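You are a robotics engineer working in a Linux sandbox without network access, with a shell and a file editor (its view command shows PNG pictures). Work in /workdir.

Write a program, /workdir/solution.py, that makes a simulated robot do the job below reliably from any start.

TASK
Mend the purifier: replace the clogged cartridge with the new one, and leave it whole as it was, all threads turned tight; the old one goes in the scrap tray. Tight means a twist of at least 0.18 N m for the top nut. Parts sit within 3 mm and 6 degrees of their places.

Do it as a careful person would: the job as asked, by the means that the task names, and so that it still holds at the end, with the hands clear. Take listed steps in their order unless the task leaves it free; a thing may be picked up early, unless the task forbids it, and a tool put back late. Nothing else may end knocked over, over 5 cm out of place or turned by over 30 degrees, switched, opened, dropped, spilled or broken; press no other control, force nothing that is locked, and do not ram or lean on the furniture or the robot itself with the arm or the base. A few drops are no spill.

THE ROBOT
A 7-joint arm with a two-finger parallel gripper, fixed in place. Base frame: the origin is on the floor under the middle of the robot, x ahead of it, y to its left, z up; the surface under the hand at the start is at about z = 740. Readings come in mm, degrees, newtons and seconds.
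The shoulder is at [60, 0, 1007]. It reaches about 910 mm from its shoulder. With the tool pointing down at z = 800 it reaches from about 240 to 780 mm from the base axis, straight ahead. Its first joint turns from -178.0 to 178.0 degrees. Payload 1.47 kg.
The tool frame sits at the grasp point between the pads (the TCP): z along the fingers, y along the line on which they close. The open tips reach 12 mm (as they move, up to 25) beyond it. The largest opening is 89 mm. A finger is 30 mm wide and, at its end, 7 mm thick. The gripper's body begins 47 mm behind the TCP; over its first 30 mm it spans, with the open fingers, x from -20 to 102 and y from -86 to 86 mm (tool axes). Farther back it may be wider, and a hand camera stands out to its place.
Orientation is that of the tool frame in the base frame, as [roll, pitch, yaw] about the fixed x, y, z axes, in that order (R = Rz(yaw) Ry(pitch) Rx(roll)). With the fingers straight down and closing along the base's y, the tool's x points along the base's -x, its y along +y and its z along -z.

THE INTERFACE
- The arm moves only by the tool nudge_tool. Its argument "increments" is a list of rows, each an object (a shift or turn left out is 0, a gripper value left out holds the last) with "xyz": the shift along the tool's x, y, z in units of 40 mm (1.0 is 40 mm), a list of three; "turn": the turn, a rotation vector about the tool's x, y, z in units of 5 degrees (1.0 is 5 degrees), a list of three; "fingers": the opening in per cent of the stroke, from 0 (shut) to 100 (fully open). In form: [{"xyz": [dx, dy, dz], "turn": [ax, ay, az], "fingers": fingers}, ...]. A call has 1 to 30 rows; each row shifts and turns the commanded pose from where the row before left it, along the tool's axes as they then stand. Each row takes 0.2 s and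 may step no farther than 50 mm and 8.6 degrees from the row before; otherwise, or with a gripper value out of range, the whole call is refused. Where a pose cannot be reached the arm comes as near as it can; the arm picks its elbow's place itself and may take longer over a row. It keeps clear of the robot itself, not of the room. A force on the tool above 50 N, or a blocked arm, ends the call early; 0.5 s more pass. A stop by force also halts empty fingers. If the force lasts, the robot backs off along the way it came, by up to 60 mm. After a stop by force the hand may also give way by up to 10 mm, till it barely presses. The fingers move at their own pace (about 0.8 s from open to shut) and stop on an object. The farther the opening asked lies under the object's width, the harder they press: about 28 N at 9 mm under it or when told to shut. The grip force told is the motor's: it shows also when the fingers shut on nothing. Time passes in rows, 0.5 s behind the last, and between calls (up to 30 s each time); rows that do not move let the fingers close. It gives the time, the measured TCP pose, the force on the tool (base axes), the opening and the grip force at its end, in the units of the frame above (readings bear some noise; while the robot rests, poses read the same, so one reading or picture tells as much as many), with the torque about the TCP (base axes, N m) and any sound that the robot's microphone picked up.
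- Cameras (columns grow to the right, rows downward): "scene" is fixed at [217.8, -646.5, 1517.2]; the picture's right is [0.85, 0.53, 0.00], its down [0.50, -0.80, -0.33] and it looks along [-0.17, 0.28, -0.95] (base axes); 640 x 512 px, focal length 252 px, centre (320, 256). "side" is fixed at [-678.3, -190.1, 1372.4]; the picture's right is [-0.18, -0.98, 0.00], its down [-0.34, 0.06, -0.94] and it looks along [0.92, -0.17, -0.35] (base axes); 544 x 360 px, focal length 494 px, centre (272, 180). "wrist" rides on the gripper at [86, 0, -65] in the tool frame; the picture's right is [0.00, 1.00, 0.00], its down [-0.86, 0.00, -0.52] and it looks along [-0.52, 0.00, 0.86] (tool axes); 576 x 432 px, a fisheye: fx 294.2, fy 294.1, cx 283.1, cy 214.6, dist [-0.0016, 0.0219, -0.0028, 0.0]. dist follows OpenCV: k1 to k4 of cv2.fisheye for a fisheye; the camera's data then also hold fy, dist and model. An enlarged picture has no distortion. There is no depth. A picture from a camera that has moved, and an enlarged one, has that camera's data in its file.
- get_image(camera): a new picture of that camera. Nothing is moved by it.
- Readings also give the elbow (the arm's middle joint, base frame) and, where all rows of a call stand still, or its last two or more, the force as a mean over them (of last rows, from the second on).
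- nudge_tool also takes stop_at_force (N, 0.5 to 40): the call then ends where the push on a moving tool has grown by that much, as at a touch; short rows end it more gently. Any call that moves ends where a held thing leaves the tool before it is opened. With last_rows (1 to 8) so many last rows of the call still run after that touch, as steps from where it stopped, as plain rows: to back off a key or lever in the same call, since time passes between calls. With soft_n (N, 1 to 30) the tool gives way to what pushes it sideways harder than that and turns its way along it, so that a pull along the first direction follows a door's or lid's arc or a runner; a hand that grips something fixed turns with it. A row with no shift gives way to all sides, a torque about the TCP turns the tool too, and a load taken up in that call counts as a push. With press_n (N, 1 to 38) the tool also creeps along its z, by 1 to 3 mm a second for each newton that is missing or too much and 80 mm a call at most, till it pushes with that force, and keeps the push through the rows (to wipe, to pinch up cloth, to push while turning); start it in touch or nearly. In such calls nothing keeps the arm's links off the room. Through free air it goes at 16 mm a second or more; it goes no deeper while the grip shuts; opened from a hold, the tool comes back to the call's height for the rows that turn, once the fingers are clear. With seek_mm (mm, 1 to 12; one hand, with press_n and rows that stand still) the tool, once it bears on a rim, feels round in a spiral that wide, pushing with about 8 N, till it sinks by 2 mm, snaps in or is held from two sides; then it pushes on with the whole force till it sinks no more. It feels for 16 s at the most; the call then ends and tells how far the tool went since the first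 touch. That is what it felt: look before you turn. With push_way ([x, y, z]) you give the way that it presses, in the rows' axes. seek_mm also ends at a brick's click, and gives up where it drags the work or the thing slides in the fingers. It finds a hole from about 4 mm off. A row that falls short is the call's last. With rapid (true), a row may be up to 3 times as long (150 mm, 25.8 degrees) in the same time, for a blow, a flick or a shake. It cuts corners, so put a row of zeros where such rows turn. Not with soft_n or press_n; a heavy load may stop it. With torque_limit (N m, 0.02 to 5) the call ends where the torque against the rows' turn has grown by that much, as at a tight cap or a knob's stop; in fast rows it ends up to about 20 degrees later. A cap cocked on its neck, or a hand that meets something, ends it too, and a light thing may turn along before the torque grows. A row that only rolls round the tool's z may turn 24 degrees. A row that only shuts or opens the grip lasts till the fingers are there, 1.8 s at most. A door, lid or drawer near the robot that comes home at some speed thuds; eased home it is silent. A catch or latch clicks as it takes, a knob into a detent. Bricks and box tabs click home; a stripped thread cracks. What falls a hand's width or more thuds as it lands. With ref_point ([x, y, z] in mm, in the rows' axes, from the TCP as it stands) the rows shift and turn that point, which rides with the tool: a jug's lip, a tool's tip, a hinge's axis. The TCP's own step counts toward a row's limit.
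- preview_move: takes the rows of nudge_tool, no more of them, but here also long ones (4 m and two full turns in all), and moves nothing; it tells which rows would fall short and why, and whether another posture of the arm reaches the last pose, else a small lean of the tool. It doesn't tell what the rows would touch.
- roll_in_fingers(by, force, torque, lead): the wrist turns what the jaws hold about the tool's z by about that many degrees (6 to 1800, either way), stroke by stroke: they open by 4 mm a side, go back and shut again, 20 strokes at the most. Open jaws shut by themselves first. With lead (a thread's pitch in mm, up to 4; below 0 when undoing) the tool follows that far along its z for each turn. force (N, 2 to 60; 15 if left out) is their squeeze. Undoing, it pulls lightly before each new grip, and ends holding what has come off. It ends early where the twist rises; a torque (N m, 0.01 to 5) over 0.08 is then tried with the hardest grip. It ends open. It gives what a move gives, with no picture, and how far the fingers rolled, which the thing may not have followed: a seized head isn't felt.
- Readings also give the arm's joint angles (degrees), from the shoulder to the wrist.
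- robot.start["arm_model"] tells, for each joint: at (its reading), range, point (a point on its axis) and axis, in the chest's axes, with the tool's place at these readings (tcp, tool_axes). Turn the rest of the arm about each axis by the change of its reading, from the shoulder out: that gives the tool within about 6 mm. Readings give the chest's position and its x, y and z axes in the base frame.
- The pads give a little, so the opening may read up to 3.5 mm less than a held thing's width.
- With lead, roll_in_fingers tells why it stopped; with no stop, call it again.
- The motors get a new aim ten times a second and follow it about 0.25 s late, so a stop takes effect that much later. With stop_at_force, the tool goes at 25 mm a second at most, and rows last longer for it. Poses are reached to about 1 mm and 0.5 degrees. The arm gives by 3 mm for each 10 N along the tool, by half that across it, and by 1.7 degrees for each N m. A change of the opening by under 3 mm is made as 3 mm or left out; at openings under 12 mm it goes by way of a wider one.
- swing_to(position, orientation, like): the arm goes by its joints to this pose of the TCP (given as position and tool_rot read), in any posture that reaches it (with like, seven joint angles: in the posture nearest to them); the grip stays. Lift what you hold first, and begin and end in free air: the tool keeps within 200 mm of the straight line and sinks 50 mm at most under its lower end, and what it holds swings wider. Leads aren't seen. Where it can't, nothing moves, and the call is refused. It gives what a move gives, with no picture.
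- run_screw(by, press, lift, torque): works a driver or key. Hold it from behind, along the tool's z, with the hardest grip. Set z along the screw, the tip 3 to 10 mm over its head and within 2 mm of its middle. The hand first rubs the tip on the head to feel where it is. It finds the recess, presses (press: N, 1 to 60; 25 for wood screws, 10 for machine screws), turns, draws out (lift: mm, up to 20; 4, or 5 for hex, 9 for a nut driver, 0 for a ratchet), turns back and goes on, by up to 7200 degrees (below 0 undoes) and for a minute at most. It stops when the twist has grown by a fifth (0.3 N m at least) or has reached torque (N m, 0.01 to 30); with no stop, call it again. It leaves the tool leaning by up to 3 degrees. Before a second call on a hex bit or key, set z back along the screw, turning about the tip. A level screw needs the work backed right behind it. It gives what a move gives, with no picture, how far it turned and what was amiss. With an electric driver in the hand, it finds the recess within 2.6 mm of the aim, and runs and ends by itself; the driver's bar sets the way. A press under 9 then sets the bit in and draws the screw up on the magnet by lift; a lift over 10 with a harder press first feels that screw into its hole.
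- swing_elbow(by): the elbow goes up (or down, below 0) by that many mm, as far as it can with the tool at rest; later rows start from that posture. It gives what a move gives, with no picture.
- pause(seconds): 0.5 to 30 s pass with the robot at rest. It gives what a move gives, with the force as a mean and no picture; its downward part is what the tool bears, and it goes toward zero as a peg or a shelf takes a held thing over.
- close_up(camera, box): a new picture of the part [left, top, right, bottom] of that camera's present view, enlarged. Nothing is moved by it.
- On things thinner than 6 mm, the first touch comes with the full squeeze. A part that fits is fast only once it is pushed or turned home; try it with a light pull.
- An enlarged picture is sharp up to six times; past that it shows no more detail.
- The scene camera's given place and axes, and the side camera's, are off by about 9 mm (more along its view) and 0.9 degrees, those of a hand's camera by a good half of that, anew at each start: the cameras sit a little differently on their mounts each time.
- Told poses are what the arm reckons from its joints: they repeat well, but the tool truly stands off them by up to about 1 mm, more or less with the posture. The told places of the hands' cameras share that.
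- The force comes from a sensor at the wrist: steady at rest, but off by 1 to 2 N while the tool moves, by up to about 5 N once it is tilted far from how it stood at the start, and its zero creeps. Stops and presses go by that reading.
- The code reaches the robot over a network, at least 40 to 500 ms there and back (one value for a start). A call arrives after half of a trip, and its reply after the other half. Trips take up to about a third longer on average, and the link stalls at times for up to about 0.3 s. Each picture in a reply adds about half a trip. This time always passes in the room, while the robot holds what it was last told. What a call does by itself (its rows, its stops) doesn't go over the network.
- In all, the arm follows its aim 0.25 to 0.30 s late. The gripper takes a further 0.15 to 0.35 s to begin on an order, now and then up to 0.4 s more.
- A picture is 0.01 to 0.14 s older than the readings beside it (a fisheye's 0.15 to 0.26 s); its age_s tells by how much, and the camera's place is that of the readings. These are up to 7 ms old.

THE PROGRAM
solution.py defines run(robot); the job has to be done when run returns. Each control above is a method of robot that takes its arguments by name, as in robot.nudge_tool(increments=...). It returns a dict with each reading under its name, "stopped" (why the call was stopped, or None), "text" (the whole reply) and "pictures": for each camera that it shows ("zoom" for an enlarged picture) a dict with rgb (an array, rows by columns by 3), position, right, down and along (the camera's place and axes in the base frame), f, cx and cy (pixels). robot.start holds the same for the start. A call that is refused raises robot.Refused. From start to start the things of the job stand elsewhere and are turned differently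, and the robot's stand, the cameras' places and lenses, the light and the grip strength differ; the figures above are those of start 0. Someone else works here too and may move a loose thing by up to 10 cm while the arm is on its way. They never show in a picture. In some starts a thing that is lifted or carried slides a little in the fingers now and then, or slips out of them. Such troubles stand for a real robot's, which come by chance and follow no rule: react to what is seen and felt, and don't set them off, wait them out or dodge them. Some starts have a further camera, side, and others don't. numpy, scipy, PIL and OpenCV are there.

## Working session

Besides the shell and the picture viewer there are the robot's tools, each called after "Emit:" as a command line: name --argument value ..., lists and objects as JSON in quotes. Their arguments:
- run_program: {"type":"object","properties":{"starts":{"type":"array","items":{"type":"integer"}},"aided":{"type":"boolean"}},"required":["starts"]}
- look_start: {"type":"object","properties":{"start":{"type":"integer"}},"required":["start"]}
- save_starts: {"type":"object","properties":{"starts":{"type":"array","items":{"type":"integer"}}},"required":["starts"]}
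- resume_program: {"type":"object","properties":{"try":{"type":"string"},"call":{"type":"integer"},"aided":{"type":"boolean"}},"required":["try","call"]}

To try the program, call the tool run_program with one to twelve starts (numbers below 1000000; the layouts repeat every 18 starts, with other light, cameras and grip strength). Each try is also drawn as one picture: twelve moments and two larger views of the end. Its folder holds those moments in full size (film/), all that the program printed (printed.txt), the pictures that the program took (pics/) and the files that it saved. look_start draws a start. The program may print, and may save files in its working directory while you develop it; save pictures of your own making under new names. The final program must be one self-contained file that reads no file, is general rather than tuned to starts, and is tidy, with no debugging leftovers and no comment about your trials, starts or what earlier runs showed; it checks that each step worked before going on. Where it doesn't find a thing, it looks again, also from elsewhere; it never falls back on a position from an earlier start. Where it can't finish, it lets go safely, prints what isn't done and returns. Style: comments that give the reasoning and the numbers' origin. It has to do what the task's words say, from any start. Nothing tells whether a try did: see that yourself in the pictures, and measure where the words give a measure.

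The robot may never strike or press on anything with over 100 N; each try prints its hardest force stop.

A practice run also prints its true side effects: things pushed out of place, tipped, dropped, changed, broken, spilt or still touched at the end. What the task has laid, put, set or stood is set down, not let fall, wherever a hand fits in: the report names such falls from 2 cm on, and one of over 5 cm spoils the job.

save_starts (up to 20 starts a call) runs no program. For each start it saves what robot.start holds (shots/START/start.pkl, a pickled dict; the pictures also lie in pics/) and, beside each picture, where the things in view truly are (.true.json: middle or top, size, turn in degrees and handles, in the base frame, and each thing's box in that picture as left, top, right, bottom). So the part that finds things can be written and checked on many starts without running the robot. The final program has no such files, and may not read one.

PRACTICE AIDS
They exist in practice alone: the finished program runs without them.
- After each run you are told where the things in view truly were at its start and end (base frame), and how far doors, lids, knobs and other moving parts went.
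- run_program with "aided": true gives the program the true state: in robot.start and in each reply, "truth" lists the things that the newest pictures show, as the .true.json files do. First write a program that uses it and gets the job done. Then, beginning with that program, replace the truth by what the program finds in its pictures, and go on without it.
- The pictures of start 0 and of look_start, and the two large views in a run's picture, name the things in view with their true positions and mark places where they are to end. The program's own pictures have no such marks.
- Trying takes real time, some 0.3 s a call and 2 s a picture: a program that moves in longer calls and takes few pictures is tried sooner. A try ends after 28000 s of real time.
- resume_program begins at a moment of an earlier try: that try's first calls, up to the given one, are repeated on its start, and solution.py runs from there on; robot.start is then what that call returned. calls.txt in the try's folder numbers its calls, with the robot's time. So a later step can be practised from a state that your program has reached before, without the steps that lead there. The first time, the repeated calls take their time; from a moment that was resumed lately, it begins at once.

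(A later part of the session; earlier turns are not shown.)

```bash
cd /workdir && md5sum solution.py old/final_031.py && cat src/d_job.py
```

```text
8f44a281d33f7b240f5b16a2c8611065  solution.py
8f44a281d33f7b240f5b16a2c8611065  old/final_031.py
# ----------------------------------------------------------------------------------------- job

HOVER = 45          # with the TCP so high over a thing, the finger tips clear it by 20 mm
SPARE = 16          # the fingers open by so much more than a part's width
SPACING = 140       # the hand spans 86 mm to a side; this also leaves room for a neighbour's width
STAND_OFF = 75      # from so far short of a place, the camera sees it past the held part
STEEPEST = 60       # the lean at which the wrist still clears the table, with the tips on it
NEAR = 500          # at this reach the hand turns any way without passing beyond the purifier
LOW, HIGH = 260, 430    # the TCP's heights for a look at one part, and at all that is in reach
PITCH = 1.25        # the rod is 8 mm thick, with a metric thread
THREAD_TOP = 167    # the nut's boss takes 4 mm of the rod before its thread begins
TIGHT = 0.4         # N m: twice what is asked for, since the wrist's reading is noisy
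LEAN = 30           # the camera is tilted by as much, so at this lean it looks straight down
ATTEMPTS = 10       # for each part: enough for several slips and moves in a row


class Job:
    def __init__(self, robot):
        self.robot, self.arm = robot, Arm(robot)
        # A leaning hand keeps its body clear of the rod. The nut is held upright, to be turned by
        # the last joint. Each grip is as deep as the rod, or what lies under the part, allows.
        # A cartridge is the same either way up. On its side, the plate rests on both its rims.
        self.old, self.new = (
            Part(name, cartridge_shape(colour), seat=40, grip=82, width=49.6, lean=LEAN,
                 belt=(0, 76), tilts=(90,))
            for name, colour in (("clogged cartridge", BROWN), ("new cartridge", PALE)))
        self.plate = Part("pressure plate", PLATE, seat=116, grip=35, width=26, lean=LEAN,
                          belt=(0, 4), tilts=(124.5, 180))
        self.housing = Part("housing", HOUSING, seat=32, grip=100, width=72, lean=LEAN,
                            belt=(0, 110), tilts=(90, 180))
        self.nut = Part("top nut", NUT, seat=160, grip=26.5, width=35.4, lean=0,
                        belt=(4, 19), tilts=(90, 180))
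        self.parts = [self.old, self.new, self.plate, self.housing, self.nut]
        self.stack = [self.old, self.plate, self.housing, self.nut]
        self.table = TABLE_Z
        self.rod = self.base_axes = self.tray = self.floor_plan = None
        self.held = self.grip = self.hold = None    # the part, its grip, and its pose in tool axes
        self.mount = np.zeros(6)
        self.tone = table_tone(robot.start["pictures"]["wrist"])
        self.lens = View(robot.start["pictures"]["wrist"], None)
        self.lens_pose = self.arm.tcp, self.arm.axes

    def loose(self, without=None):
        """The parts that are known to stand or lie about."""
        return [part for part in self.parts
                if part not in (*self.stack, self.held, without) and part.foot is not None]

    def on_rod(self, part):
        # The housing can hang 10 mm to a side; a part beside the seat is over 40 mm away.
        return apart(part.foot, self.rod) < 15

    def in_tray(self, part):
        # In a corner of the tray a cartridge is 42 mm from the middle; outside, 80 at least.
        return self.tray is not None and apart(part.middle(), self.tray) < 45

    # ---- looking

    def view(self, picture):
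        if self.tone is None:
            self.tone = table_tone(picture)
        hand = self.arm.tcp, self.arm.axes, self.arm.opening
        return View(picture, np.zeros(3) if self.tone is None else self.tone, self.mount, hand)

    def wide(self):
        return self.view(self.robot.get_image(camera="wrist")["pictures"]["wrist"])

    def zoom(self, point, radius):
        """An enlarged picture of the ball round a point."""
        tcp, axes = self.lens_pose
        same = tcp + axes @ ((point - self.arm.tcp) @ self.arm.axes)
        half = min(radius * self.lens.scale(same), 200)
        middle = np.clip(self.lens.project(same), half, self.lens.size - half)
        box = [int(value) for value in (*(middle - half), *(middle + half))]
        return self.view(self.robot.close_up(camera="wrist", box=box)["pictures"]["zoom"])

    def look_down(self, point, height):
        """A picture from straight over a point, or from as near to that as the arm gets."""
        axes = hand_axes(azimuth_of(point), LEAN)
        self.travel(at_height(point - axes @ CAMERA, self.table + height), axes,
                    None if self.held else FULLY_OPEN)
        return self.wide()

    def lookout(self, azimuth):
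        """The pose from which the camera takes in all that the arm reaches in a direction."""
        tcp = at_height(SHOULDER + 480 * heading(azimuth), self.table + HIGH)
        return tcp, hand_axes(azimuth, LEAN)

    def bearings(self):
        """Directions to look in: beside the tray, if a picture shows it, and then all round."""
        first = azimuth_of(self.arm.tcp)
        for name, picture in self.robot.start["pictures"].items():
            tone = table_tone(picture)
            if name != "side" and tone is not None:
                reds = patches(View(picture, tone), RED, at_height(SHOULDER, self.table), 900, 10)
                if reds and len(reds[0]) > 50:      # a third of the tray's area
                    first = azimuth_of(reds[0].mean(0)) - 25
                    break
        return [first + turn for turn in (0, 45, -45, 90, -90) if abs(first + turn) < 130]

    def survey(self):
        """Find the purifier, and from over it the tray, the new cartridge and the free table."""
        for azimuth in self.bearings():
            self.arm.swing(*self.lookout(azimuth))
            view = self.wide()
            places = at_height(view.eye, self.table) + square(420)
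            seen = find(view, stacked(self.stack), places, 0.4)
            if seen and self.confirm(seen.foot, view):
                return
        raise Stuck("the purifier was not found")

    def confirm(self, foot, overview):
        """Look closely at the purifier's top, and learn from it how the camera truly sits."""
        whole, azimuth = stacked(self.stack), azimuth_of(foot)
        top = self.nut.seat + self.nut.height
        self.arm.move((short_of(foot, 30) + (top + 56) * UP, hand_axes(azimuth, LEAN)))
        views = [self.zoom(foot + top * UP, 70)]
        seen = best_of(find(views[0], whole, foot + rise * UP + square(25), 0.4)
                       for rise in (-8, -4, 0, 4, 8))
        if not seen:
            return False
        # The camera's error turns with the hand, while the purifier stays: that tells them apart.
        foot = at_height(seen.foot, self.table)
        self.arm.move((short_of(foot, 20) + (top + 36) * UP, hand_axes(azimuth)))
        for roll in (0, -120, 240):
            if roll:
                self.arm.roll(roll)
            views.append(self.zoom(foot + self.nut.seat * UP, 62))
        self.arm.roll(-120)
        seen, mount = calibrate([overview] + views, whole, foot)
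        if seen.merit < 0.4:
            return False
        self.mount, self.rod, self.table = mount, seen.foot, seen.foot[2]
        self.base_axes = base_axes(overview, self.rod)
        self.floor_plan = overview
        self.tray = find_tray(overview, self.rod, 600)
        seen = find(overview, self.new.shape, self.rod + square(500))
        self.new.foot = seen and seen.foot
        return True

    def search(self, near):
        """Pictures from ever farther up and round a point, each with the square that it covers."""
        places = [(near, LOW), (near, HIGH)]
        for turn, reach in ((0, 600), (-30, 520), (-60, 520), (0, 430), (30, 520), (60, 520)):
            places.append((SHOULDER + reach * heading(azimuth_of(self.rod) + turn), HIGH))
        for point, height in places:
            reach = 160 if height == LOW else 420
            yield self.look_down(point, height), at_height(point, self.table), reach

    def check_rod(self, view):
        """See in a close view that the purifier stands where it did; follow it if not."""
        shape = stacked(self.stack)
        seen = find(view, shape, self.rod + square(12), 0.35)
        if seen:
            # The parts have up to 2 mm of play on the rod, and one view errs by 1 mm.
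            if apart(seen.foot, self.rod) > 3:
                self.rod = seen.foot
            return
        for view, around, reach in self.search(self.rod):
            seen = find(view, shape, around + square(reach))
            if seen:
                self.rod = seen.foot
                raise Mishap("the purifier was not seen in its place")
        raise Stuck("the purifier does not look as it should")

    def locate_tray(self, near):
        for view, around, reach in self.search(near):
            self.tray = find_tray(view, around, reach + 100)
            if self.tray is not None:
                return
        raise Stuck("the scrap tray was not found")

    def spot(self, part, view, places):
        """A sighting of a part that may have fallen: on the rod, or any way up on these places."""
        if not find(view, stacked(self.stack), self.rod + square(4)):
            # It has slid down to its seat, or its lowest solid rests on the rod's tip.
            levels = part.seat, ROD_TOP - part.shape.solids[0][1]
            seen = best_of(find(view, part.shape, self.rod + level * UP + square(8), 0.6)
                           for level in levels)
            if seen and apart(seen.foot, self.rod) < 15:
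                return seen
        local = ((places - self.rod) @ self.base_axes)[:, :2, None]
        on_base = (np.diff(np.sign(local - BASE_SPANS)) != 0).all((1, 2))
        # Anywhere else, table or tray must show round it: that rules out the floor and the leaflet.
        shown = view.colour_at(places[:, None] + ring(part.height / 2 + 30, 0, 12))
        on_table = (shown & (GREEN | RED) > 0).sum(1) > 0.4 * np.maximum((shown > 0).sum(1), 6)
        # The seat and the foot of the tap are round and dark, like the nut.
        tap = self.rod + self.base_axes @ [TAP_SPANS[0][0], TAP_SPANS[1][0], 0]
        free = (on_base | on_table) & (apart(places, self.rod) > 40) & (apart(places, tap) > 30)
        return find_any_way_up(view, part, (places + np.outer(on_base, BASE_TOP * UP))[free])

    def locate(self, part):
        """Find a part that is not known to be on the rod, and which way up it is."""
        sightings, examined = [], [self.rod]
        for view, around, reach in self.search(self.rod if part.foot is None else part.middle()):
            places = around + square(reach)
            seen = None if part.fallen else find(view, part.shape, places, 0.7)
            if not seen:
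                part.fallen = True
                fresh = apart(places[:, None], np.array(examined)).min(1) > 30
                seen = self.spot(part, view, places[fresh])
            # Which way up a thing is shows only from close over it.
            if seen and part.fallen and (reach > 160 or apart(seen.foot, around) > 100):
                examined.append(seen.foot + seen.axes[:, 2] * part.height / 2)
                view = self.look_down(examined[-1], LOW)
                seen = self.spot(part, view, at_height(examined[-1], self.table) + square(100))
            sightings.append(seen)
            if seen and seen.merit > 0.7:
                break
        seen = best_of(sightings, 0.6)      # other things look like it by up to that much
        log("located", part.name, seen and (seen.foot, seen.axes[:, 2], round(float(seen.merit), 2)))
        if not seen:
            raise Stuck(f"the {part.name} was not found")
        part.foot, part.axes = seen.foot, seen.axes
        if part.fallen:
            # What has moved this part may have moved its neighbours too.
            for other in self.loose(without=part):
                seen = find(view, other.shape, other.foot + square(100), 0.75)
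                if seen:
                    other.foot = seen.foot

    def sight(self, part):
        """Look closely at a part from just over it. Tell whether it is where it was thought."""
        view = self.zoom(part.head(), part.radius + 35)
        seen = find(view, part.shape, part.foot + square(12), 0.4)
        # The nut's flutes blur its outline by 2 mm in so close a view.
        if seen and (part is not self.nut or apart(seen.foot, part.foot) > 3):
            part.foot = seen.foot
        if not seen and part in self.stack:
            self.check_rod(view)
        return seen is not None

    # ---- keeping clear

    def posts(self, without=None):
        """What stands on the table, as upright cylinders: rows of x, y, radius and top."""
        def of_purifier(spans, radius, height):
            places = self.rod[:2] + lattice(2 * radius / 1.5, *spans) @ self.base_axes[:2, :2].T
            return [(*place, radius, self.table + height) for place in places]

        inner = [(low + 12, high - 12) for low, high in BASE_SPANS]
        posts = of_purifier(inner, 17, BASE_TOP) + of_purifier(TAP_SPANS, 9, ROD_TOP)
        for radius, _, top in stacked(self.stack).solids:
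            posts.append((*self.rod[:2], radius, self.table + top))
        if self.tray is not None:
            posts.append((*self.tray[:2], math.hypot(*TRAY_SIZE) / 2, self.table + TRAY_RIM))
        return np.array(posts + [part.post() for part in self.loose(without)])

    def room(self, tcp, axes, opening, posts):
        """The least distance between the hand in this pose and the posts."""
        points = (tcp + hand_points(opening) @ axes.T)[:, None]
        return np.maximum(apart(points, posts) - posts[:, 2], points[..., 2] - posts[:, 3]).min()

    def clear_height(self, axes):
        """The TCP's height at which the hand and what it holds pass over the purifier."""
        top = self.nut.seat + self.nut.height if self.nut in self.stack else ROD_TOP
        below = 29 if self.held is None else max(29, self.hang(axes))    # 29: a leaning finger tip
        return self.table + top + 10 + below

    def rise(self, level):
        arm = self.arm
        if arm.tcp[2] < level - 2:
            arm.move((arm.model.nearest(at_height(arm.tcp, level), arm.axes), arm.axes))

    def travel(self, tcp, axes, opening=None):
        """Go up, across and down to a pose; down by feel, in case something has come in the way.

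        A part that has fallen may have rolled to a wall. The hand then turns only near the robot,
        and also goes out from there by feel.
        """
        def drawn_in(point, turn):
            return arm.model.nearest(short_of(point, max(0, apart(point, SHOULDER) - NEAR)), turn)

        arm = self.arm
        level = max(self.clear_height(arm.axes), self.clear_height(axes))
        marks = [arm.model.nearest(at_height(tcp, z), axes) for z in (max(level, tcp[2]), tcp[2])]
< truncated lines 279-354 >
...ing

    def take(self, part):
        """Get a part into the hand, upright and in its proper grip, and lift it."""
        # An upturned part takes two quarter turns, and one that lies awkwardly some moves more.
        for _ in range(7):
            if self.held:
                if self.grip.proper:
                    return
                self.put_aside(part)
            self.straighten()
            if part in self.stack:
                part.foot, part.axes = self.rod + part.seat * UP, UPRIGHT
            else:
                self.locate(part)
            if part is self.old and self.in_tray(part):
                part.fallen = False
                return
            grip, room = self.way_in(part)
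            other = self.crowder(part, grip, room)
            if other:
                self.shift(other, self.put_aside)
            else:
                self.pick(part, grip)
        raise Stuck(f"the {part.name} does not stay upright")

    def pick(self, part, grip):
        arm, thought = self.arm, part.foot
        top = max(part.summit(), self.table + ROD_TOP) if self.on_rod(part) else part.summit()
        log("grip", part.name, grip.tcp, grip.axes[:, 2], grip.proper, grip.cost)
        part.balked.append(grip.axes)
        # The way in is straight down, or aslant as the fingers are if the hand is tipped aside.
        slant = UP - grip.axes[:, 1] * grip.axes[2, 1]
        hover = grip.tcp + slant / slant[2] * (top + HOVER - grip.tcp[2])
        self.travel(hover, grip.axes, grip.width + SPARE)
        # A hand that leans back to a fallen part sees only its shaded side; the grip will tell.
        tcp = grip.tcp
        if part.axes[2, 2] > 0.9:
            if not self.sight(part):
                part.balked.pop()
                raise Mishap(f"the {part.name} is not where it was")
            tcp = tcp + part.foot - thought
            arm.settle(at_height(tcp, top + HOVER - 12), grip.axes)
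        # The tips may meet a floor that is a little higher than the table, such as the tray's.
        if not arm.feel(tcp, 5, gentle=4) and arm.tcp[2] > tcp[2] + 4:
            raise Mishap(f"the fingers met something on their way to the {part.name}")
        if part is self.nut and self.on_rod(part):
            self.unscrew()
        if not arm.close(grip.width):
            raise Mishap(f"the fingers did not close on the {part.name}")
        self.held, self.grip = part, grip
        part.fallen, part.balked = not grip.proper, []
        self.hold = Sighting(*self.centred(part))
        if part in self.stack:
            self.stack.remove(part)
        if not arm.feel(arm.tcp + 6 * UP, 6):
            self.release()
            raise Mishap(f"the {part.name} is stuck")
        if self.on_rod(part):
            self.draw_off()

    def centred(self, part):
        """A part's pose in tool axes once the fingers have lined it up between them."""
        head = (part.head() - self.arm.tcp) @ self.arm.axes * [1, 0, 1]
        axis = unit(part.axes[:, 2] @ self.arm.axes * [1, 0, 1])
        return head - part.height * axis, np.c_[np.cross([0, 1, 0], axis), [0, 1, 0], axis]

    def draw_off(self):
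        """Lift the held part straight off the rod. It may slide down in the fingers meanwhile."""
        arm = self.arm
        for _ in range(3):
            missing = self.table + ROD_TOP + 8 - self.underside()
            if missing < 3:
                return
            arm.move((arm.tcp + missing * UP, arm.axes))
            self.check_hold()

    def hang(self, axes):
        """How far the held part reaches below the TCP with the hand turned this way."""
        return self.held.overhang(axes @ self.hold.axes) - (axes @ self.hold.foot)[2]

    def underside(self):
        return self.arm.tcp[2] - self.hang(self.arm.axes)

    def check_hold(self):
        """See how the part lies in the fingers. Between the pads it can shift and tip."""
        arm, part = self.arm, self.held
        foot, axes = arm.tcp + arm.axes @ self.hold.foot, arm.axes @ self.hold.axes
        view = self.zoom(foot + axes @ (part.height * UP), part.radius + 25)
        tries = []
        for tip in range(-30, 31, 6):
            tipped = turned(tip * arm.axes[:, 1]) @ axes
            start = foot + (axes - tipped) @ (part.height * UP)
            shifts = lattice(1.5, (-21, 21), (0, 0), (-9, 24)) @ arm.axes.T
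            score, start = slide(view, part.shape, start, tipped, shifts)
            tries.append((score, start, tipped))
        same = fit(view, part.shape, foot, axes, (2, 0.5, 2, 0, 0, 0), arm.axes)
        moved = best_of(fit(view, part.shape, start, tipped, (3, 0.5, 3, 0, 5, 0), arm.axes)
                        for _, start, tipped in sorted(tries, key=lambda entry: -entry[0])[:3])
        log("hold", part.name, same, moved, foot, axes, arm)
        # A new pose must fit clearly better, or be reached from the old one too. One view errs by
        # up to 2 mm, so smaller shifts are not believed.
        sure = moved.merit > same.merit + 0.15 or np.linalg.norm(moved.foot - same.foot) < 2
        if sure and moved.merit > 0.5 and np.linalg.norm(moved.foot - foot) > 2.5:
            self.hold = Sighting((moved.foot - arm.tcp) @ arm.axes, arm.axes.T @ moved.axes)

    def pose_for(self, place):
        """The hand's pose that holds the part on a place: upright, or as near to it as it rests."""
        part, axis = self.held, self.hold.axes[:, 2]
        lean = (math.degrees(math.atan2(axis[0], -axis[2])) + 90) % 360 - 90
        # Let go at a tilt, it rights itself as long as its head is over its foot's circle.
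        # Otherwise it is laid to rest on its side, from where another grip can stand it up.
        while lean > STEEPEST + math.degrees(math.atan2(part.radius, part.height)):
            lean -= part.tilts[0]
        axes = hand_axes(azimuth_of(place), min(lean, STEEPEST))
        return part.foot_on(place, axes @ self.hold.axes) - axes @ self.hold.foot, axes

    def carry(self, place):
        self.travel(*self.pose_for(place))

    def lower(self, level, force=4):
        """Lower the held part till it bears on something, and tell how far over a level that is."""
        if self.arm.feel(self.arm.tcp + (level - 12 - self.underside()) * UP, force, gentle=19):
            raise Mishap(f"there is nothing under the {self.held.name}")
        log("gap", self.held.name, self.underside() - level)
        return self.underside() - level

    def release(self):
        """Open the fingers and draw them up off the part."""
        arm, part = self.arm, self.held
        part.foot, part.axes = arm.tcp + arm.axes @ self.hold.foot, arm.axes @ self.hold.axes
        self.held = None
        arm.open(arm.opening + SPARE)
        self.rise(part.summit() + HOVER)

    def set_down(self, place):
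        """Put the held part on a flat place."""
        part = self.held
        self.carry(place + 35 * UP)
        # At the steepest lean the finger tips meet the table up to 10 mm before a flat part.
        if self.lower(place[2]) > 12:
            self.check_hold()
            if self.underside() > place[2] + 12:
                raise Mishap(f"the {part.name} did not come down on its place")
        self.release()
        part.fallen = part.axes[2, 2] < 0.98
        if not part.fallen:
            part.foot, part.axes = at_height(part.foot, place[2]), UPRIGHT
            if not self.sight(part):
                raise Mishap(f"the {part.name} does not stand where it was put")

    # ---- the steps

    def put_aside(self, part):
        for _, site in zip(range(5), self.free_sites()):
            if not self.grip.proper:        # the part then blocks the view of the site
                return self.set_down(site)
            self.carry(short_of(site, STAND_OFF) + (ROD_TOP + 10) * UP)
            around = np.vstack([ring(radius, 0, 24) for radius in (10, 25, 40)])
            shown = self.wide().colour_at(site + around)
            if ((shown == GREEN) | (shown == 0)).mean() > 0.9:
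                return self.set_down(site)
        raise Stuck(f"there is no free place for the {part.name}")

    def scrap(self, part):
        near = self.rod if self.tray is None else self.tray
        # The whole tray shows past the cartridge from twice the usual stand-off.
        self.carry(at_height(short_of(near, 2 * STAND_OFF), self.table + ROD_TOP + 10))
        self.tray = find_tray(self.wide(), at_height(near, self.table), 260)
        if self.tray is None:
            self.locate_tray(short_of(near, STAND_OFF))
        self.set_down(self.tray)

    def thread_on(self, part):
        """Lower the held part over the rod on to its seat, and screw it home if it is the nut."""
        arm, tip = self.arm, self.table + ROD_TOP
        self.carry(at_height(short_of(self.rod, STAND_OFF), tip + 10))
        self.check_rod(self.zoom(at_height(self.rod, tip - 40), 75))
        self.check_hold()
        self.carry(at_height(self.rod, tip + 10))
        arm.settle(*self.pose_for(at_height(self.rod, tip + 8)))
        # On the rod's tip even the nut stays 4 mm too high.
        level = self.table + (THREAD_TOP if part is self.nut else part.seat)
        # Rubbing on the rod also stops a light push, but gives way to a firmer one.
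        if self.lower(level) > 2 and self.lower(level, force=7) > 2:
            # Either the part has slid down in the fingers, or it bears on a rim.
            self.check_hold()
            if self.underside() > level + 2.5:
                arm.seek()
                self.lower(level)
        if self.underside() > level + 2.5:
            self.draw_off()
            self.put_aside(part)
            raise Mishap(f"the {part.name} did not go down over the rod")
        if part is self.nut:
            self.screw()
        else:
            self.release()
        part.foot, part.axes = self.rod + part.seat * UP, UPRIGHT
        if not self.sight(part):
            raise Mishap(f"the {part.name} does not sit in its place")
        self.stack.append(part)

    def unscrew(self):
        """Undo the nut between the fingers, till it comes off its thread."""
        for _ in range(6):      # a call turns it by about 1000 degrees, and it needs 2200
            self.arm.twist(self.nut.width, by=-1800, lead=-PITCH)
            log("roll", self.arm.reply["fingers rolled"], self.arm.reply["strokes"])
            if "come off" in self.arm.stopped:
                self.nut.foot = self.arm.tcp - self.nut.grip * UP
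                return
        raise Mishap("the nut does not come off")

    def screw(self):
        """Run the held nut down its thread and tighten it."""
        arm, nut = self.arm, self.nut
        self.held, nut.foot, nut.axes = None, self.rod + THREAD_TOP * UP, UPRIGHT
        if arm.axes[2, 2] > -0.999:
            # The nut has tipped in the fingers, and the hand must turn about the rod's own axis.
            arm.open(nut.width + SPARE)
            arm.settle(nut.foot + nut.grip * UP, hand_axes(azimuth_of(self.rod)))
        angle = 0
        for _ in range(5):
            angle += arm.twist(nut.width, by=1800, lead=PITCH, torque=TIGHT)
            log("roll", self.arm.reply["fingers rolled"], self.arm.reply["strokes"])
            if "rose to the torque" in arm.stopped:
                break
            # A nut that has slid down in the fingers would run out of them.
            level = self.table + max(THREAD_TOP - angle / 360 * PITCH, nut.seat) + nut.grip
            if arm.tcp[2] > level + 4:
                arm.settle(at_height(arm.tcp, level), arm.axes)
        else:
            raise Mishap("the nut does not take its thread")
        if angle / 360 * PITCH < THREAD_TOP - nut.seat - 2:
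            raise Mishap("the nut is tight before it is down")
        # A fresh grip at the full depth must not get it any farther.
        arm.settle(self.rod + (nut.seat + nut.grip) * UP, arm.axes)
        for _ in range(3):
            angle = arm.twist(nut.width, by=180, lead=PITCH, torque=TIGHT)
            if angle < 30 and "rose to the torque" in arm.stopped:
                break
        else:
            raise Mishap("the nut does not get tight")
        arm.open(nut.width + 2 * SPARE)
        over = self.rod + (nut.seat + nut.height + HOVER) * UP
        self.travel(over, hand_axes(azimuth_of(self.rod), LEAN))

    def shift(self, part, deliver):
        """Take a part and deliver it, starting afresh after a mishap."""
        for _ in range(ATTEMPTS):
            try:
                self.take(part)
                if self.held:
                    deliver(part)
                return
            except Mishap as mishap:
                print(f"{part.name}: {mishap}")
                if self.held and not self.arm.holding:
                    self.held = None    # the search for it begins under the hand
                    part.foot, part.axes = at_height(self.arm.tcp, self.table), UPRIGHT
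                if not self.held:
                    part.fallen = True
                    self.arm.open(self.arm.opening + SPARE)
        raise Stuck(f"the {part.name} could not be moved")

    def inspect(self):
        """See that the tray and the purifier are as they should be, and get the hand clear."""
        self.locate_tray(self.tray)
        self.locate(self.old)
        if not self.in_tray(self.old):
            self.shift(self.old, self.scrap)
        self.check_rod(self.look_down(self.rod, LOW))
        self.travel(*self.lookout(azimuth_of(self.rod)))

    def steps(self):
        """The job, as descriptions and actions."""
        yield "find the purifier", self.survey
        for part in (self.nut, self.housing, self.plate):
            yield f"take off the {part.name}", partial(self.shift, part, self.put_aside)
        yield "scrap the clogged cartridge", partial(self.shift, self.old, self.scrap)
        for part in (self.new, self.plate, self.housing, self.nut):
            yield f"fit the {part.name}", partial(self.shift, part, self.thread_on)
        yield "check the result", self.inspect

    def give_up(self):
        """Set down what is held, on a free place or else where the hand is, and get clear."""
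        def lower_here(_):
            self.lower(self.table)
            self.release()

        for let_go in (self.put_aside, lower_here):
            with suppress(Stuck, Mishap, self.robot.Refused):
                if self.arm.holding:
                    let_go(self.held)
        with suppress(Mishap, self.robot.Refused):
            self.rise(self.table + LOW)


def run(robot):
    job = Job(robot)
    steps = list(job.steps())
    for index, (_, action) in enumerate(steps):
        try:
            action()
        except (Stuck, Mishap, robot.Refused) as reason:
            job.give_up()
            print(f"Stopped: {reason}. Not done: {', '.join(name for name, _ in steps[index:])}.")
            return
    print("The purifier is mended.")
```

```bash
cd /workdir && cat src/a_base.py src/c_arm.py && cat mk.sh && ls
```

```text
"""Mend the purifier: swap its clogged cartridge for the new one.

The purifier is a stack on an upright rod: cartridge, pressure plate, housing and a top nut,
which is the only threaded part. The program takes the stack apart, stands the old cartridge in
the scrap tray, builds the stack up again with the new one and tightens the nut.

Things are found with the hand camera, by their colours and outlines, anew before each grip and
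each release. Lengths are in mm, angles in degrees and forces in newtons. A part's place is that
of its foot, the middle of its underside.
"""
import math
from collections import namedtuple
from contextlib import suppress
from functools import partial
from itertools import product

import cv2
import numpy as np
from scipy import ndimage
from scipy.spatial.transform import Rotation

UP = np.array([0.0, 0.0, 1.0])
UPRIGHT = np.eye(3)
SHOULDER = np.array([60.0, 0.0, 0.0])   # the first joint's axis, from the robot's data
CAMERA = np.array([86.0, 0.0, -65.0])   # in tool axes, as given
FULLY_OPEN = 88.7                       # as the open gripper reads
TABLE_Z = 740.0                         # as given; the pictures refine it


class Mishap(Exception):
    """A step did not work, but may at another attempt."""


class Stuck(Exception):
    """The job cannot go on."""


# ------------------------------------------------------------------------------------ geometry

def unit(vector):
    return vector / np.linalg.norm(vector, axis=-1, keepdims=True)


def turned(vector):
    """The rotation matrix of a rotation vector in degrees."""
    return cv2.Rodrigues(np.radians(np.asarray(vector, float)))[0]


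def turn_of(matrix):
    return Rotation.from_matrix(matrix).as_rotvec(degrees=True)


def heading(azimuth):
    return np.array([math.cos(math.radians(azimuth)), math.sin(math.radians(azimuth)), 0.0])


def azimuth_of(point):
    """The direction in which the arm reaches out to a point."""
    return math.degrees(math.atan2(point[1] - SHOULDER[1], point[0] - SHOULDER[0]))


def at_height(point, z):
    return np.array([point[0], point[1], z], float)


def short_of(point, distance):
    """The point moved toward the robot."""
    return point - distance * heading(azimuth_of(point))


def apart(a, b):
    """The distance as seen from above."""
    return np.linalg.norm(a[..., :2] - b[..., :2], axis=-1)


def ring(radius, z, count):
    angle = (np.arange(count) + 0.5) * 2 * np.pi / count
    return np.c_[radius * np.cos(angle), radius * np.sin(angle), np.full(count, float(z))]


def lattice(step, *spans):
    """Points at most a step apart that fill the box with these (low, high) spans."""
    ticks = [np.linspace(low, high, math.ceil((high - low) / step) + 1) for low, high in spans]
    return np.stack(np.meshgrid(*ticks, indexing="ij"), -1).reshape(-1, len(spans))


def square(reach, step=4):
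    return lattice(step, (-reach, reach), (-reach, reach), (0, 0))


def hand_axes(azimuth, lean=0.0, roll=0.0):
    """Tool axes with the fingers down, their tips leaning ahead and the camera on the far side.

    With the camera there, the last joint is in the middle of its range.
    """
    return Rotation.from_euler("ZYZ", [azimuth, 180 - lean, 180 + roll], degrees=True).as_matrix()


def tip_reach(opening):
    """How far the tips pass the TCP. Links of 55 mm give the stated 12 when open, 25 at most."""
    return math.sqrt(55 ** 2 - (opening / 2 - 9) ** 2) - 30


def hand_points(opening):
    """Points that fill the hand, in tool axes, after the given measures of fingers and body."""
    half = opening / 2
    boxes = (((-15, 15), (half, half + 10), (-10, 25)),     # finger ends
             ((-15, 15), (half, half + 25), (-47, -10)),    # fingers
             ((-20, 20), (0, half / 2 + 64), (-77, -47)),   # their links, which swing half as far
             ((40, 102), (0, 25), (-90, -47)),              # camera
             ((-40, 40), (0, 65), (-170, -77)))             # body
    wrist = lattice(30, (-125, 45), (0, 60), (-300, -200))  # round the arm's sixth joint
    side = np.vstack([lattice(12, *box) for box in boxes] + [wrist])
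    return np.vstack([side, side * [1, -1, 1]])


# -------------------------------------------------------------------------------------- things

# A colour is told by log(red / green) and log(blue / green), less the same of the table top.
# That cancels the light's and the camera's cast. The values are measured on the things.
GREEN, RED, BLUE, BROWN, PALE, DARK = 1, 2, 4, 8, 16, 32
GREY = PALE | DARK
HUES = {GREEN: (0, 0), RED: (1.09, 0.05), BLUE: (-0.15, 0.44), BROWN: (0.40, -0.24),
        GREY: (0.23, 0.12)}

# Every part is round. Its shape holds, with heights above its foot and as measured in pictures:
#   solids:  the opaque cylinders (radius, bottom, top)
#   rims:    the circles that show as edges (radius, height)
#   faces:   circles just under its surface, on which its colour shows (radius, height, colour)
#   slack:   how far its true outline strays from the round one
Shape = namedtuple("Shape", "solids rims faces slack", defaults=[0.12])


def cartridge_shape(colour):
    rims = [(24.9, 0), (11.3, 2), (11.3, 74), (24.9, 76)]
    return Shape([(24.9, 0, 76)], rims, [(16, 73, colour), (22, 73, colour), (22, 4, colour)])


PLATE = Shape([(24, 0, 4), (13, 4, 20)],
              [(4.65, 1.8), (24, 0), (24, 4), (13, 4), (13, 20), (4.65, 20)],
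              [(9, 18, BLUE), (20, 2, BLUE)])
HOUSING = Shape([(36, 105, 110), (20, 110, 128)],       # the tube under this cap is clear
                [(4.65, 107), (36, 105), (36, 110), (20, 110), (20, 128)],
                [(13, 122, PALE), (30, 107, PALE)])
NUT = Shape([(12.5, 0, 4), (17.4, 4, 19.6)], [(4.65, 0), (12.5, 0), (17.4, 4), (17.4, 19.6)],
            [(7, 16, DARK), (13, 16, DARK)], slack=0.6)     # it is fluted
ROD_TOP = 171
ROD = Shape([(31.4, 32, 36), (4, 36, ROD_TOP - 1)], [(31.4, 36), (2.95, ROD_TOP)],
            [(24, 40, DARK)])                           # with its black seat; foot on the table
BASE_SPANS, BASE_TOP = ((-55, 125), (-55, 55)), 32      # from the rod: toward the tap, and across
TAP_SPANS = ((95, 150), (22, 22))                       # its arch is as high as the rod
TRAY_SIZE, TRAY_FLOOR, TRAY_RIM = (112, 132), 4, 24     # outside measures


class Part:
    """A loose part, and what is known of its whereabouts."""

    def __init__(self, name, shape, seat, grip, width, lean, belt, tilts):
        self.name, self.shape = name, shape
        self.seat = seat        # the foot's height over the table in the whole purifier
        self.grip = grip        # the TCP's height over the foot
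        self.width = width      # the width that the fingers close on
        self.lean = lean        # the hand's, in that grip
        self.belt = belt        # the heights between which it is that wide
        self.tilts = tilts      # those at which it can come to rest after a fall
        self.radius = max(radius for radius, _ in shape.rims)
        self.height = max(z for _, z in shape.rims)
        self.foot, self.axes = None, UPRIGHT
        self.fallen = False     # whether it may have fallen, and is not yet upright again
        self.balked = []        # the hand's axes in the grips that failed since it was last held

    def middle(self):
        return self.foot + self.axes[:, 2] * self.height / 2

    def head(self):
        return self.foot + self.axes[:, 2] * self.height

    def summit(self):
        """The height of its highest point, whichever way up it is."""
        return self.foot[2] + self.overhang(-self.axes)

    def post(self):
        """The upright cylinder that stands for it as an obstacle: x, y, radius and top."""
        return (*self.middle()[:2], self.radius, self.summit())

    def overhang(self, axes):
        """How far the part reaches below its foot when it is turned this way."""
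        cosine = axes[2, 2]
        sine = math.sqrt(max(0.0, 1 - cosine ** 2))
        corners = (*self.shape.rims, (self.radius, self.belt[0]))
        return max(radius * sine - z * cosine for radius, z in corners)

    def foot_on(self, place, axes):
        """Where its foot is when it rests this way with its middle over a place."""
        return place + at_height(-axes[:, 2] * self.height / 2, self.overhang(axes))

    def rests(self):
        """Its axes in all the ways that it can come to rest, in steps of 10 degrees."""
        return [UPRIGHT] + [turned(tilt * heading(azimuth)) for tilt in self.tilts
                            for azimuth in range(0, 360 if tilt < 180 else 1, 10)]


Grip = namedtuple("Grip", "tcp axes width proper cost")


def grips(part):
    """The ways to grip a part as it stands or lies. A cost counts like as many mm less of room.

    A part that has fallen over is gripped with the hand leaning back, and the camera toward the
    part's top: leaning ahead then turns it toward upright. The other leans reach farther.
    """
    axis, outward = part.axes[:, 2], azimuth_of(part.foot)
    upright, lying = axis[2] > 0.9, abs(axis[2]) < 0.9
    leans = {part.lean: 0, 45: 6} if upright else {-30: 0, -15: 3, 0: 6, 25: 9, 45: 12}
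    turns = {turn: abs(turn) / 20 for turn in range(-80, 81, 20)}
    if lying:
        # The last joint lacks a few degrees of a half turn; the fingers then line the part up.
        turn = (math.degrees(math.atan2(axis[1], axis[0])) - outward + 180) % 360 - 180
        turns = {np.clip(turn, -168, 168): 0}
    floor, (low, high) = part.foot[2] - part.overhang(part.axes), part.belt
    for lean, turn in product(leans, turns):
        along, width = part.grip, part.width
        if not upright:
            # It is taken by its widest belt, 12 mm from the end that the hand's body must pass.
            inset = min(12, (high - low) / 2)
            along, width = high - inset if lying and lean <= 0 else low + inset, 2 * part.radius
        point, axes = part.foot + along * axis, hand_axes(outward + turn, lean)
        # The hand stays back as far as keeps the corners of the tips 2 mm off the floor.
        corner = point[2] + tip_reach(width) * axes[2, 2] - 15 * abs(axes[2, 0])
        back = max(0, (floor + 2 - corner) / -axes[2, 2])
        proper = upright and (lean == 0 or part.lean > 0)
        yield Grip(point - back * axes[:, 2], axes, width, proper, leans[lean] + turns[turn])
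        if lying and lean == 0 and high - low > width:
            # A long part may have rolled up to the base or the tray. A hand that is tipped aside
            # gets one finger tip over their edge, and can lay the part down in the open.
            for tipped in (axes @ turned([side, 0, 0]) for side in (-30, 30)):
                tcp = part.middle() - (tip_reach(width) - 5) * tipped[:, 2]
                yield Grip(tcp, tipped, width, False, leans[lean] + 2)


def stacked(parts):
    """The shape of the rod with these parts on it."""
    def raised(part):
        return Shape([(r, low + part.seat, top + part.seat) for r, low, top in part.shape.solids],
                     [(r, z + part.seat) for r, z in part.shape.rims],
                     [(r, z + part.seat, colour) for r, z, colour in part.shape.faces])

    shapes = [ROD] + [raised(part) for part in parts]
    if any(part.shape is HOUSING for part in parts):
        # What lies in the housing shows only dimly, and the nut hides the rod's tip.
        tip = [] if parts[-1].shape is NUT else [Shape(ROD.solids[1:], ROD.rims[1:], ())]
        shapes = tip + shapes[3:]
    faces = list(shapes[-1].faces)
    if parts and parts[-1].shape is NUT:
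        faces += shapes[-2].faces[1:]
    return Shape(sum((list(shape.solids) for shape in shapes), []),
                 sum((list(shape.rims) for shape in shapes), []), faces)


# ----------------------------------------------------------------------------------------- arm

STRETCHED = 23      # the fourth joint's angle at the full stretch, from the arm's model


class Kinematics:
    """The arm's model, to tell beforehand which poses it reaches."""

    def __init__(self, start):
        model = start["arm_model"]
        self.rest, self.limits = np.array(model["at"], float), np.array(model["range"], float)
        chest = np.array(start["chest position"], float)
        self.points, self.tcp = chest + model["point"], chest + model["tcp"]
        self.joint_axes = unit(np.array(model["axis"], float))
        self.tool_axes = np.array(model["tool_axes"], float).T
        self.limits[6] = -200, 200      # the grips keep within the last joint's range by themselves

    def forward(self, angles):
        turn, shift, points, axes = np.eye(3), np.zeros(3), [], []
        for point, axis, change in zip(self.points, self.joint_axes, angles - self.rest):
            points.append(turn @ point + shift)
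            axes.append(turn @ axis)
            joint = turned(axes[-1] * change)
            turn, shift = joint @ turn, joint @ (shift - points[-1]) + points[-1]
        return turn @ self.tcp + shift, turn @ self.tool_axes, np.array(points), np.array(axes)

    def posture(self, tcp, axes):
        """Joint angles with the elbow up that give this pose, or None."""
        angles = np.array([azimuth_of(tcp), 10, 0, 70, 0, 60, 0], float)
        ease = np.array([1, 1, 0.3, 1, 1, 1, 1])    # the third joint would tip the elbow sideways
        for _ in range(60):
            place, turn, points, joints = self.forward(angles)
            # A turn is weighed by the way it makes at 300 mm, about the length of the hand.
            miss = np.r_[tcp - place, 300 * np.radians(turn_of(axes @ turn.T))]
            if np.linalg.norm(miss) < 0.2:
                # With the wrist nearer to the first axis than this, the elbow tips over.
                return angles if apart(points[5], SHOULDER) > 200 else None
            slopes = np.r_[np.cross(joints, place - points).T, 300 * joints.T] * ease
            damped = slopes @ slopes.T + 100 * np.eye(6)    # keeps steps small at full stretch
            change = np.degrees(slopes.T @ np.linalg.solve(damped, miss))
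            change *= ease * min(1, 15 / np.abs(change).max())
            angles = np.clip(angles + change, *self.limits.T)
        return None

    def reaches(self, tcp, axes, bend=10):
        """Whether the arm gets there with its elbow still bent; past the stretch it would jam."""
        angles = self.posture(tcp, axes)
        return angles is not None and angles[3] > STRETCHED + bend

    def nearest(self, tcp, axes):
        """The point itself, or the nearest one toward or from the robot that the arm reaches."""
        way = 1 if apart(tcp, SHOULDER) > 500 else -1
        for back in range(0, 300, 6):
            # Fast moves overshoot a little; this bend leaves 7 mm for that.
            if self.reaches(short_of(tcp, way * back), axes, bend=17):
                return short_of(tcp, way * back)
        raise Mishap("the place is out of reach")


def fingers(opening):
    """A row that sets the opening, given in mm."""
    return {"fingers": float(np.clip(100 * opening / FULLY_OPEN, 0, 100))}


def rolls(angle):
    """Rows that roll the tool about its z, by the 24 degrees that such a row may turn."""
    count = math.ceil(abs(angle) / 24)
    return [{"turn": [0.0, 0.0, angle / count / 5]}] * count


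def rows_between(start, end, step):
    """Rows along the straight way between two poses, within the limits of 50 mm and 8.6 degrees."""
    shift, turn = end[0] - start[0], turn_of(start[1].T @ end[1])
    count = max(1, math.ceil(np.linalg.norm(shift) / step), math.ceil(np.linalg.norm(turn) / 8))
    return [{"xyz": (shift @ start[1] @ turned(turn * i / count) / count / 40).tolist(),
             "turn": (turn / count / 5).tolist()} for i in range(count)]


REST = [{}, {}]     # the arm follows 0.3 s late, and a picture is up to 0.26 s old


class Arm:
    """Moves in the base frame. Each move starts from the measured pose, so errors don't add up."""

    def __init__(self, robot):
        self.robot = robot
        self.model = Kinematics(robot.start)
        self.holding = None     # the width of the thing in the fingers
        self.note(robot.start)

    def note(self, reply):
        self.reply = reply
        self.tcp = np.array(reply["position"], float)
        self.axes = Rotation.from_euler("xyz", reply["tool_rot"], degrees=True).as_matrix()
        self.opening = reply["width"]
        self.push = reply["ft_force"][2]
        self.joints = reply["joint angles"]
        self.stopped = reply["stopped"] or ""

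    def lacks(self, width):
        """Whether the fingers are too close for a thing this wide; the pads give by 3.5 mm."""
        return self.opening < width - 5

    def do(self, rows, **options):
        """Run rows, and tell whether they ran to their end."""
        for first in range(0, len(rows), 30):
            self.note(self.robot.nudge_tool(increments=rows[first:first + 30], **options))
            if self.holding and (self.lacks(self.holding) or "left the tool" in self.stopped):
                self.holding = None
                raise Mishap("it slipped out of the fingers")
            if self.stopped:
                return False
        return True

    def move(self, *poses, opening=None):
        """Go through free air, by way of these poses; with a load, at half the speed."""
        rows = []
        for start, end in zip(((self.tcp, self.axes),) + poses, poses):
            rows += rows_between(start, end, 22 if self.holding else 45)
        if opening is not None:
            rows[0].update(fingers(opening))
        if not self.do(rows + REST):
            raise Mishap(f"a move was cut short: {self.stopped}")

    def settle(self, tcp, axes):
        """Go to a pose closely. The joints stick by some 0.5 mm, so a correction may be needed."""
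        for _ in range(3):
            self.move((tcp, axes))
            if apart(self.tcp, tcp) < 0.7:
                return

    def feel(self, tcp, force, gentle=12.0):
        """Go straight toward a point till something is touched. Tell whether nothing was.

        The first and last stretch go in short rows, since a stop takes effect 0.3 s late.
        """
        before, way = self.push, tcp - self.tcp
        ends = way * min(0.5, gentle / max(np.linalg.norm(way), 1e-6))
        marks = [(point, self.axes) for point in (self.tcp, self.tcp + ends, tcp - ends, tcp)]
        rows = [row for start, end, step in zip(marks, marks[1:], (2, 45, 2))
                for row in rows_between(start, end, step)]
        done = self.do(rows + REST, stop_at_force=force)
        # A touch in the very last row is not reported as a stop, but shows in the readings.
        return done and abs(self.push - before) < force

    def roll(self, angle):
        if not self.do(rolls(angle) + REST):
            raise Mishap(f"a roll was cut short: {self.stopped}")

    def seek(self):
        """Feel for the hole with a thing that bears on its rim, then ease off the 8 N push."""
        self.do(REST, press_n=8, seek_mm=7, push_way=(-UP @ self.axes).tolist())
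        self.move((self.tcp + 2.5 * UP, self.axes))

    def twist(self, width, **arguments):
        """Turn a thing of this width between the fingers for up to a minute; tell by how much."""
        self.holding = None
        self.note(self.robot.roll_in_fingers(force=28, **arguments))    # the grip's usual force
        if self.lacks(width):
            raise Mishap("it is no longer between the fingers")
        return abs(self.reply["fingers rolled"])

    def swing(self, tcp, axes):
        """Go by the joints to a pose high over the table, and into the elbow-up posture."""
        tcp = self.model.nearest(tcp, axes)
        try:
            self.note(self.robot.swing_to(
                position=tcp.tolist(), like=self.model.posture(tcp, axes).tolist(),
                orientation=Rotation.from_matrix(axes).as_euler("xyz", degrees=True).tolist()))
        except self.robot.Refused:
            self.move((tcp, axes))
        self.do(REST)

    def close(self, width):
        """Shut the fingers, and tell whether they hold something of this width."""
        self.do([fingers(0)])
        if abs(self.opening - width) < 3:
            self.holding = self.opening
        return self.holding is not None

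    def open(self, opening):
        self.holding = None
        self.do([fingers(opening)])


#!/bin/sh
# mk.sh dev|final
cd /workdir
if [ "$1" = final ]; then cat src/a_base.py src/b_vision.py src/c_arm.py src/d_job.py | grep -v '^ *log(' > solution.py
else cat src/a_base.py src/b_vision.py src/c_arm.py src/d_job.py src/z_dev.py $2 > solution.py; fi
python3 -m py_compile solution.py && wc -l solution.py
__pycache__
dev
mk.sh
old
pics
runs
shots
solution.py
src
start0
summ.py
```

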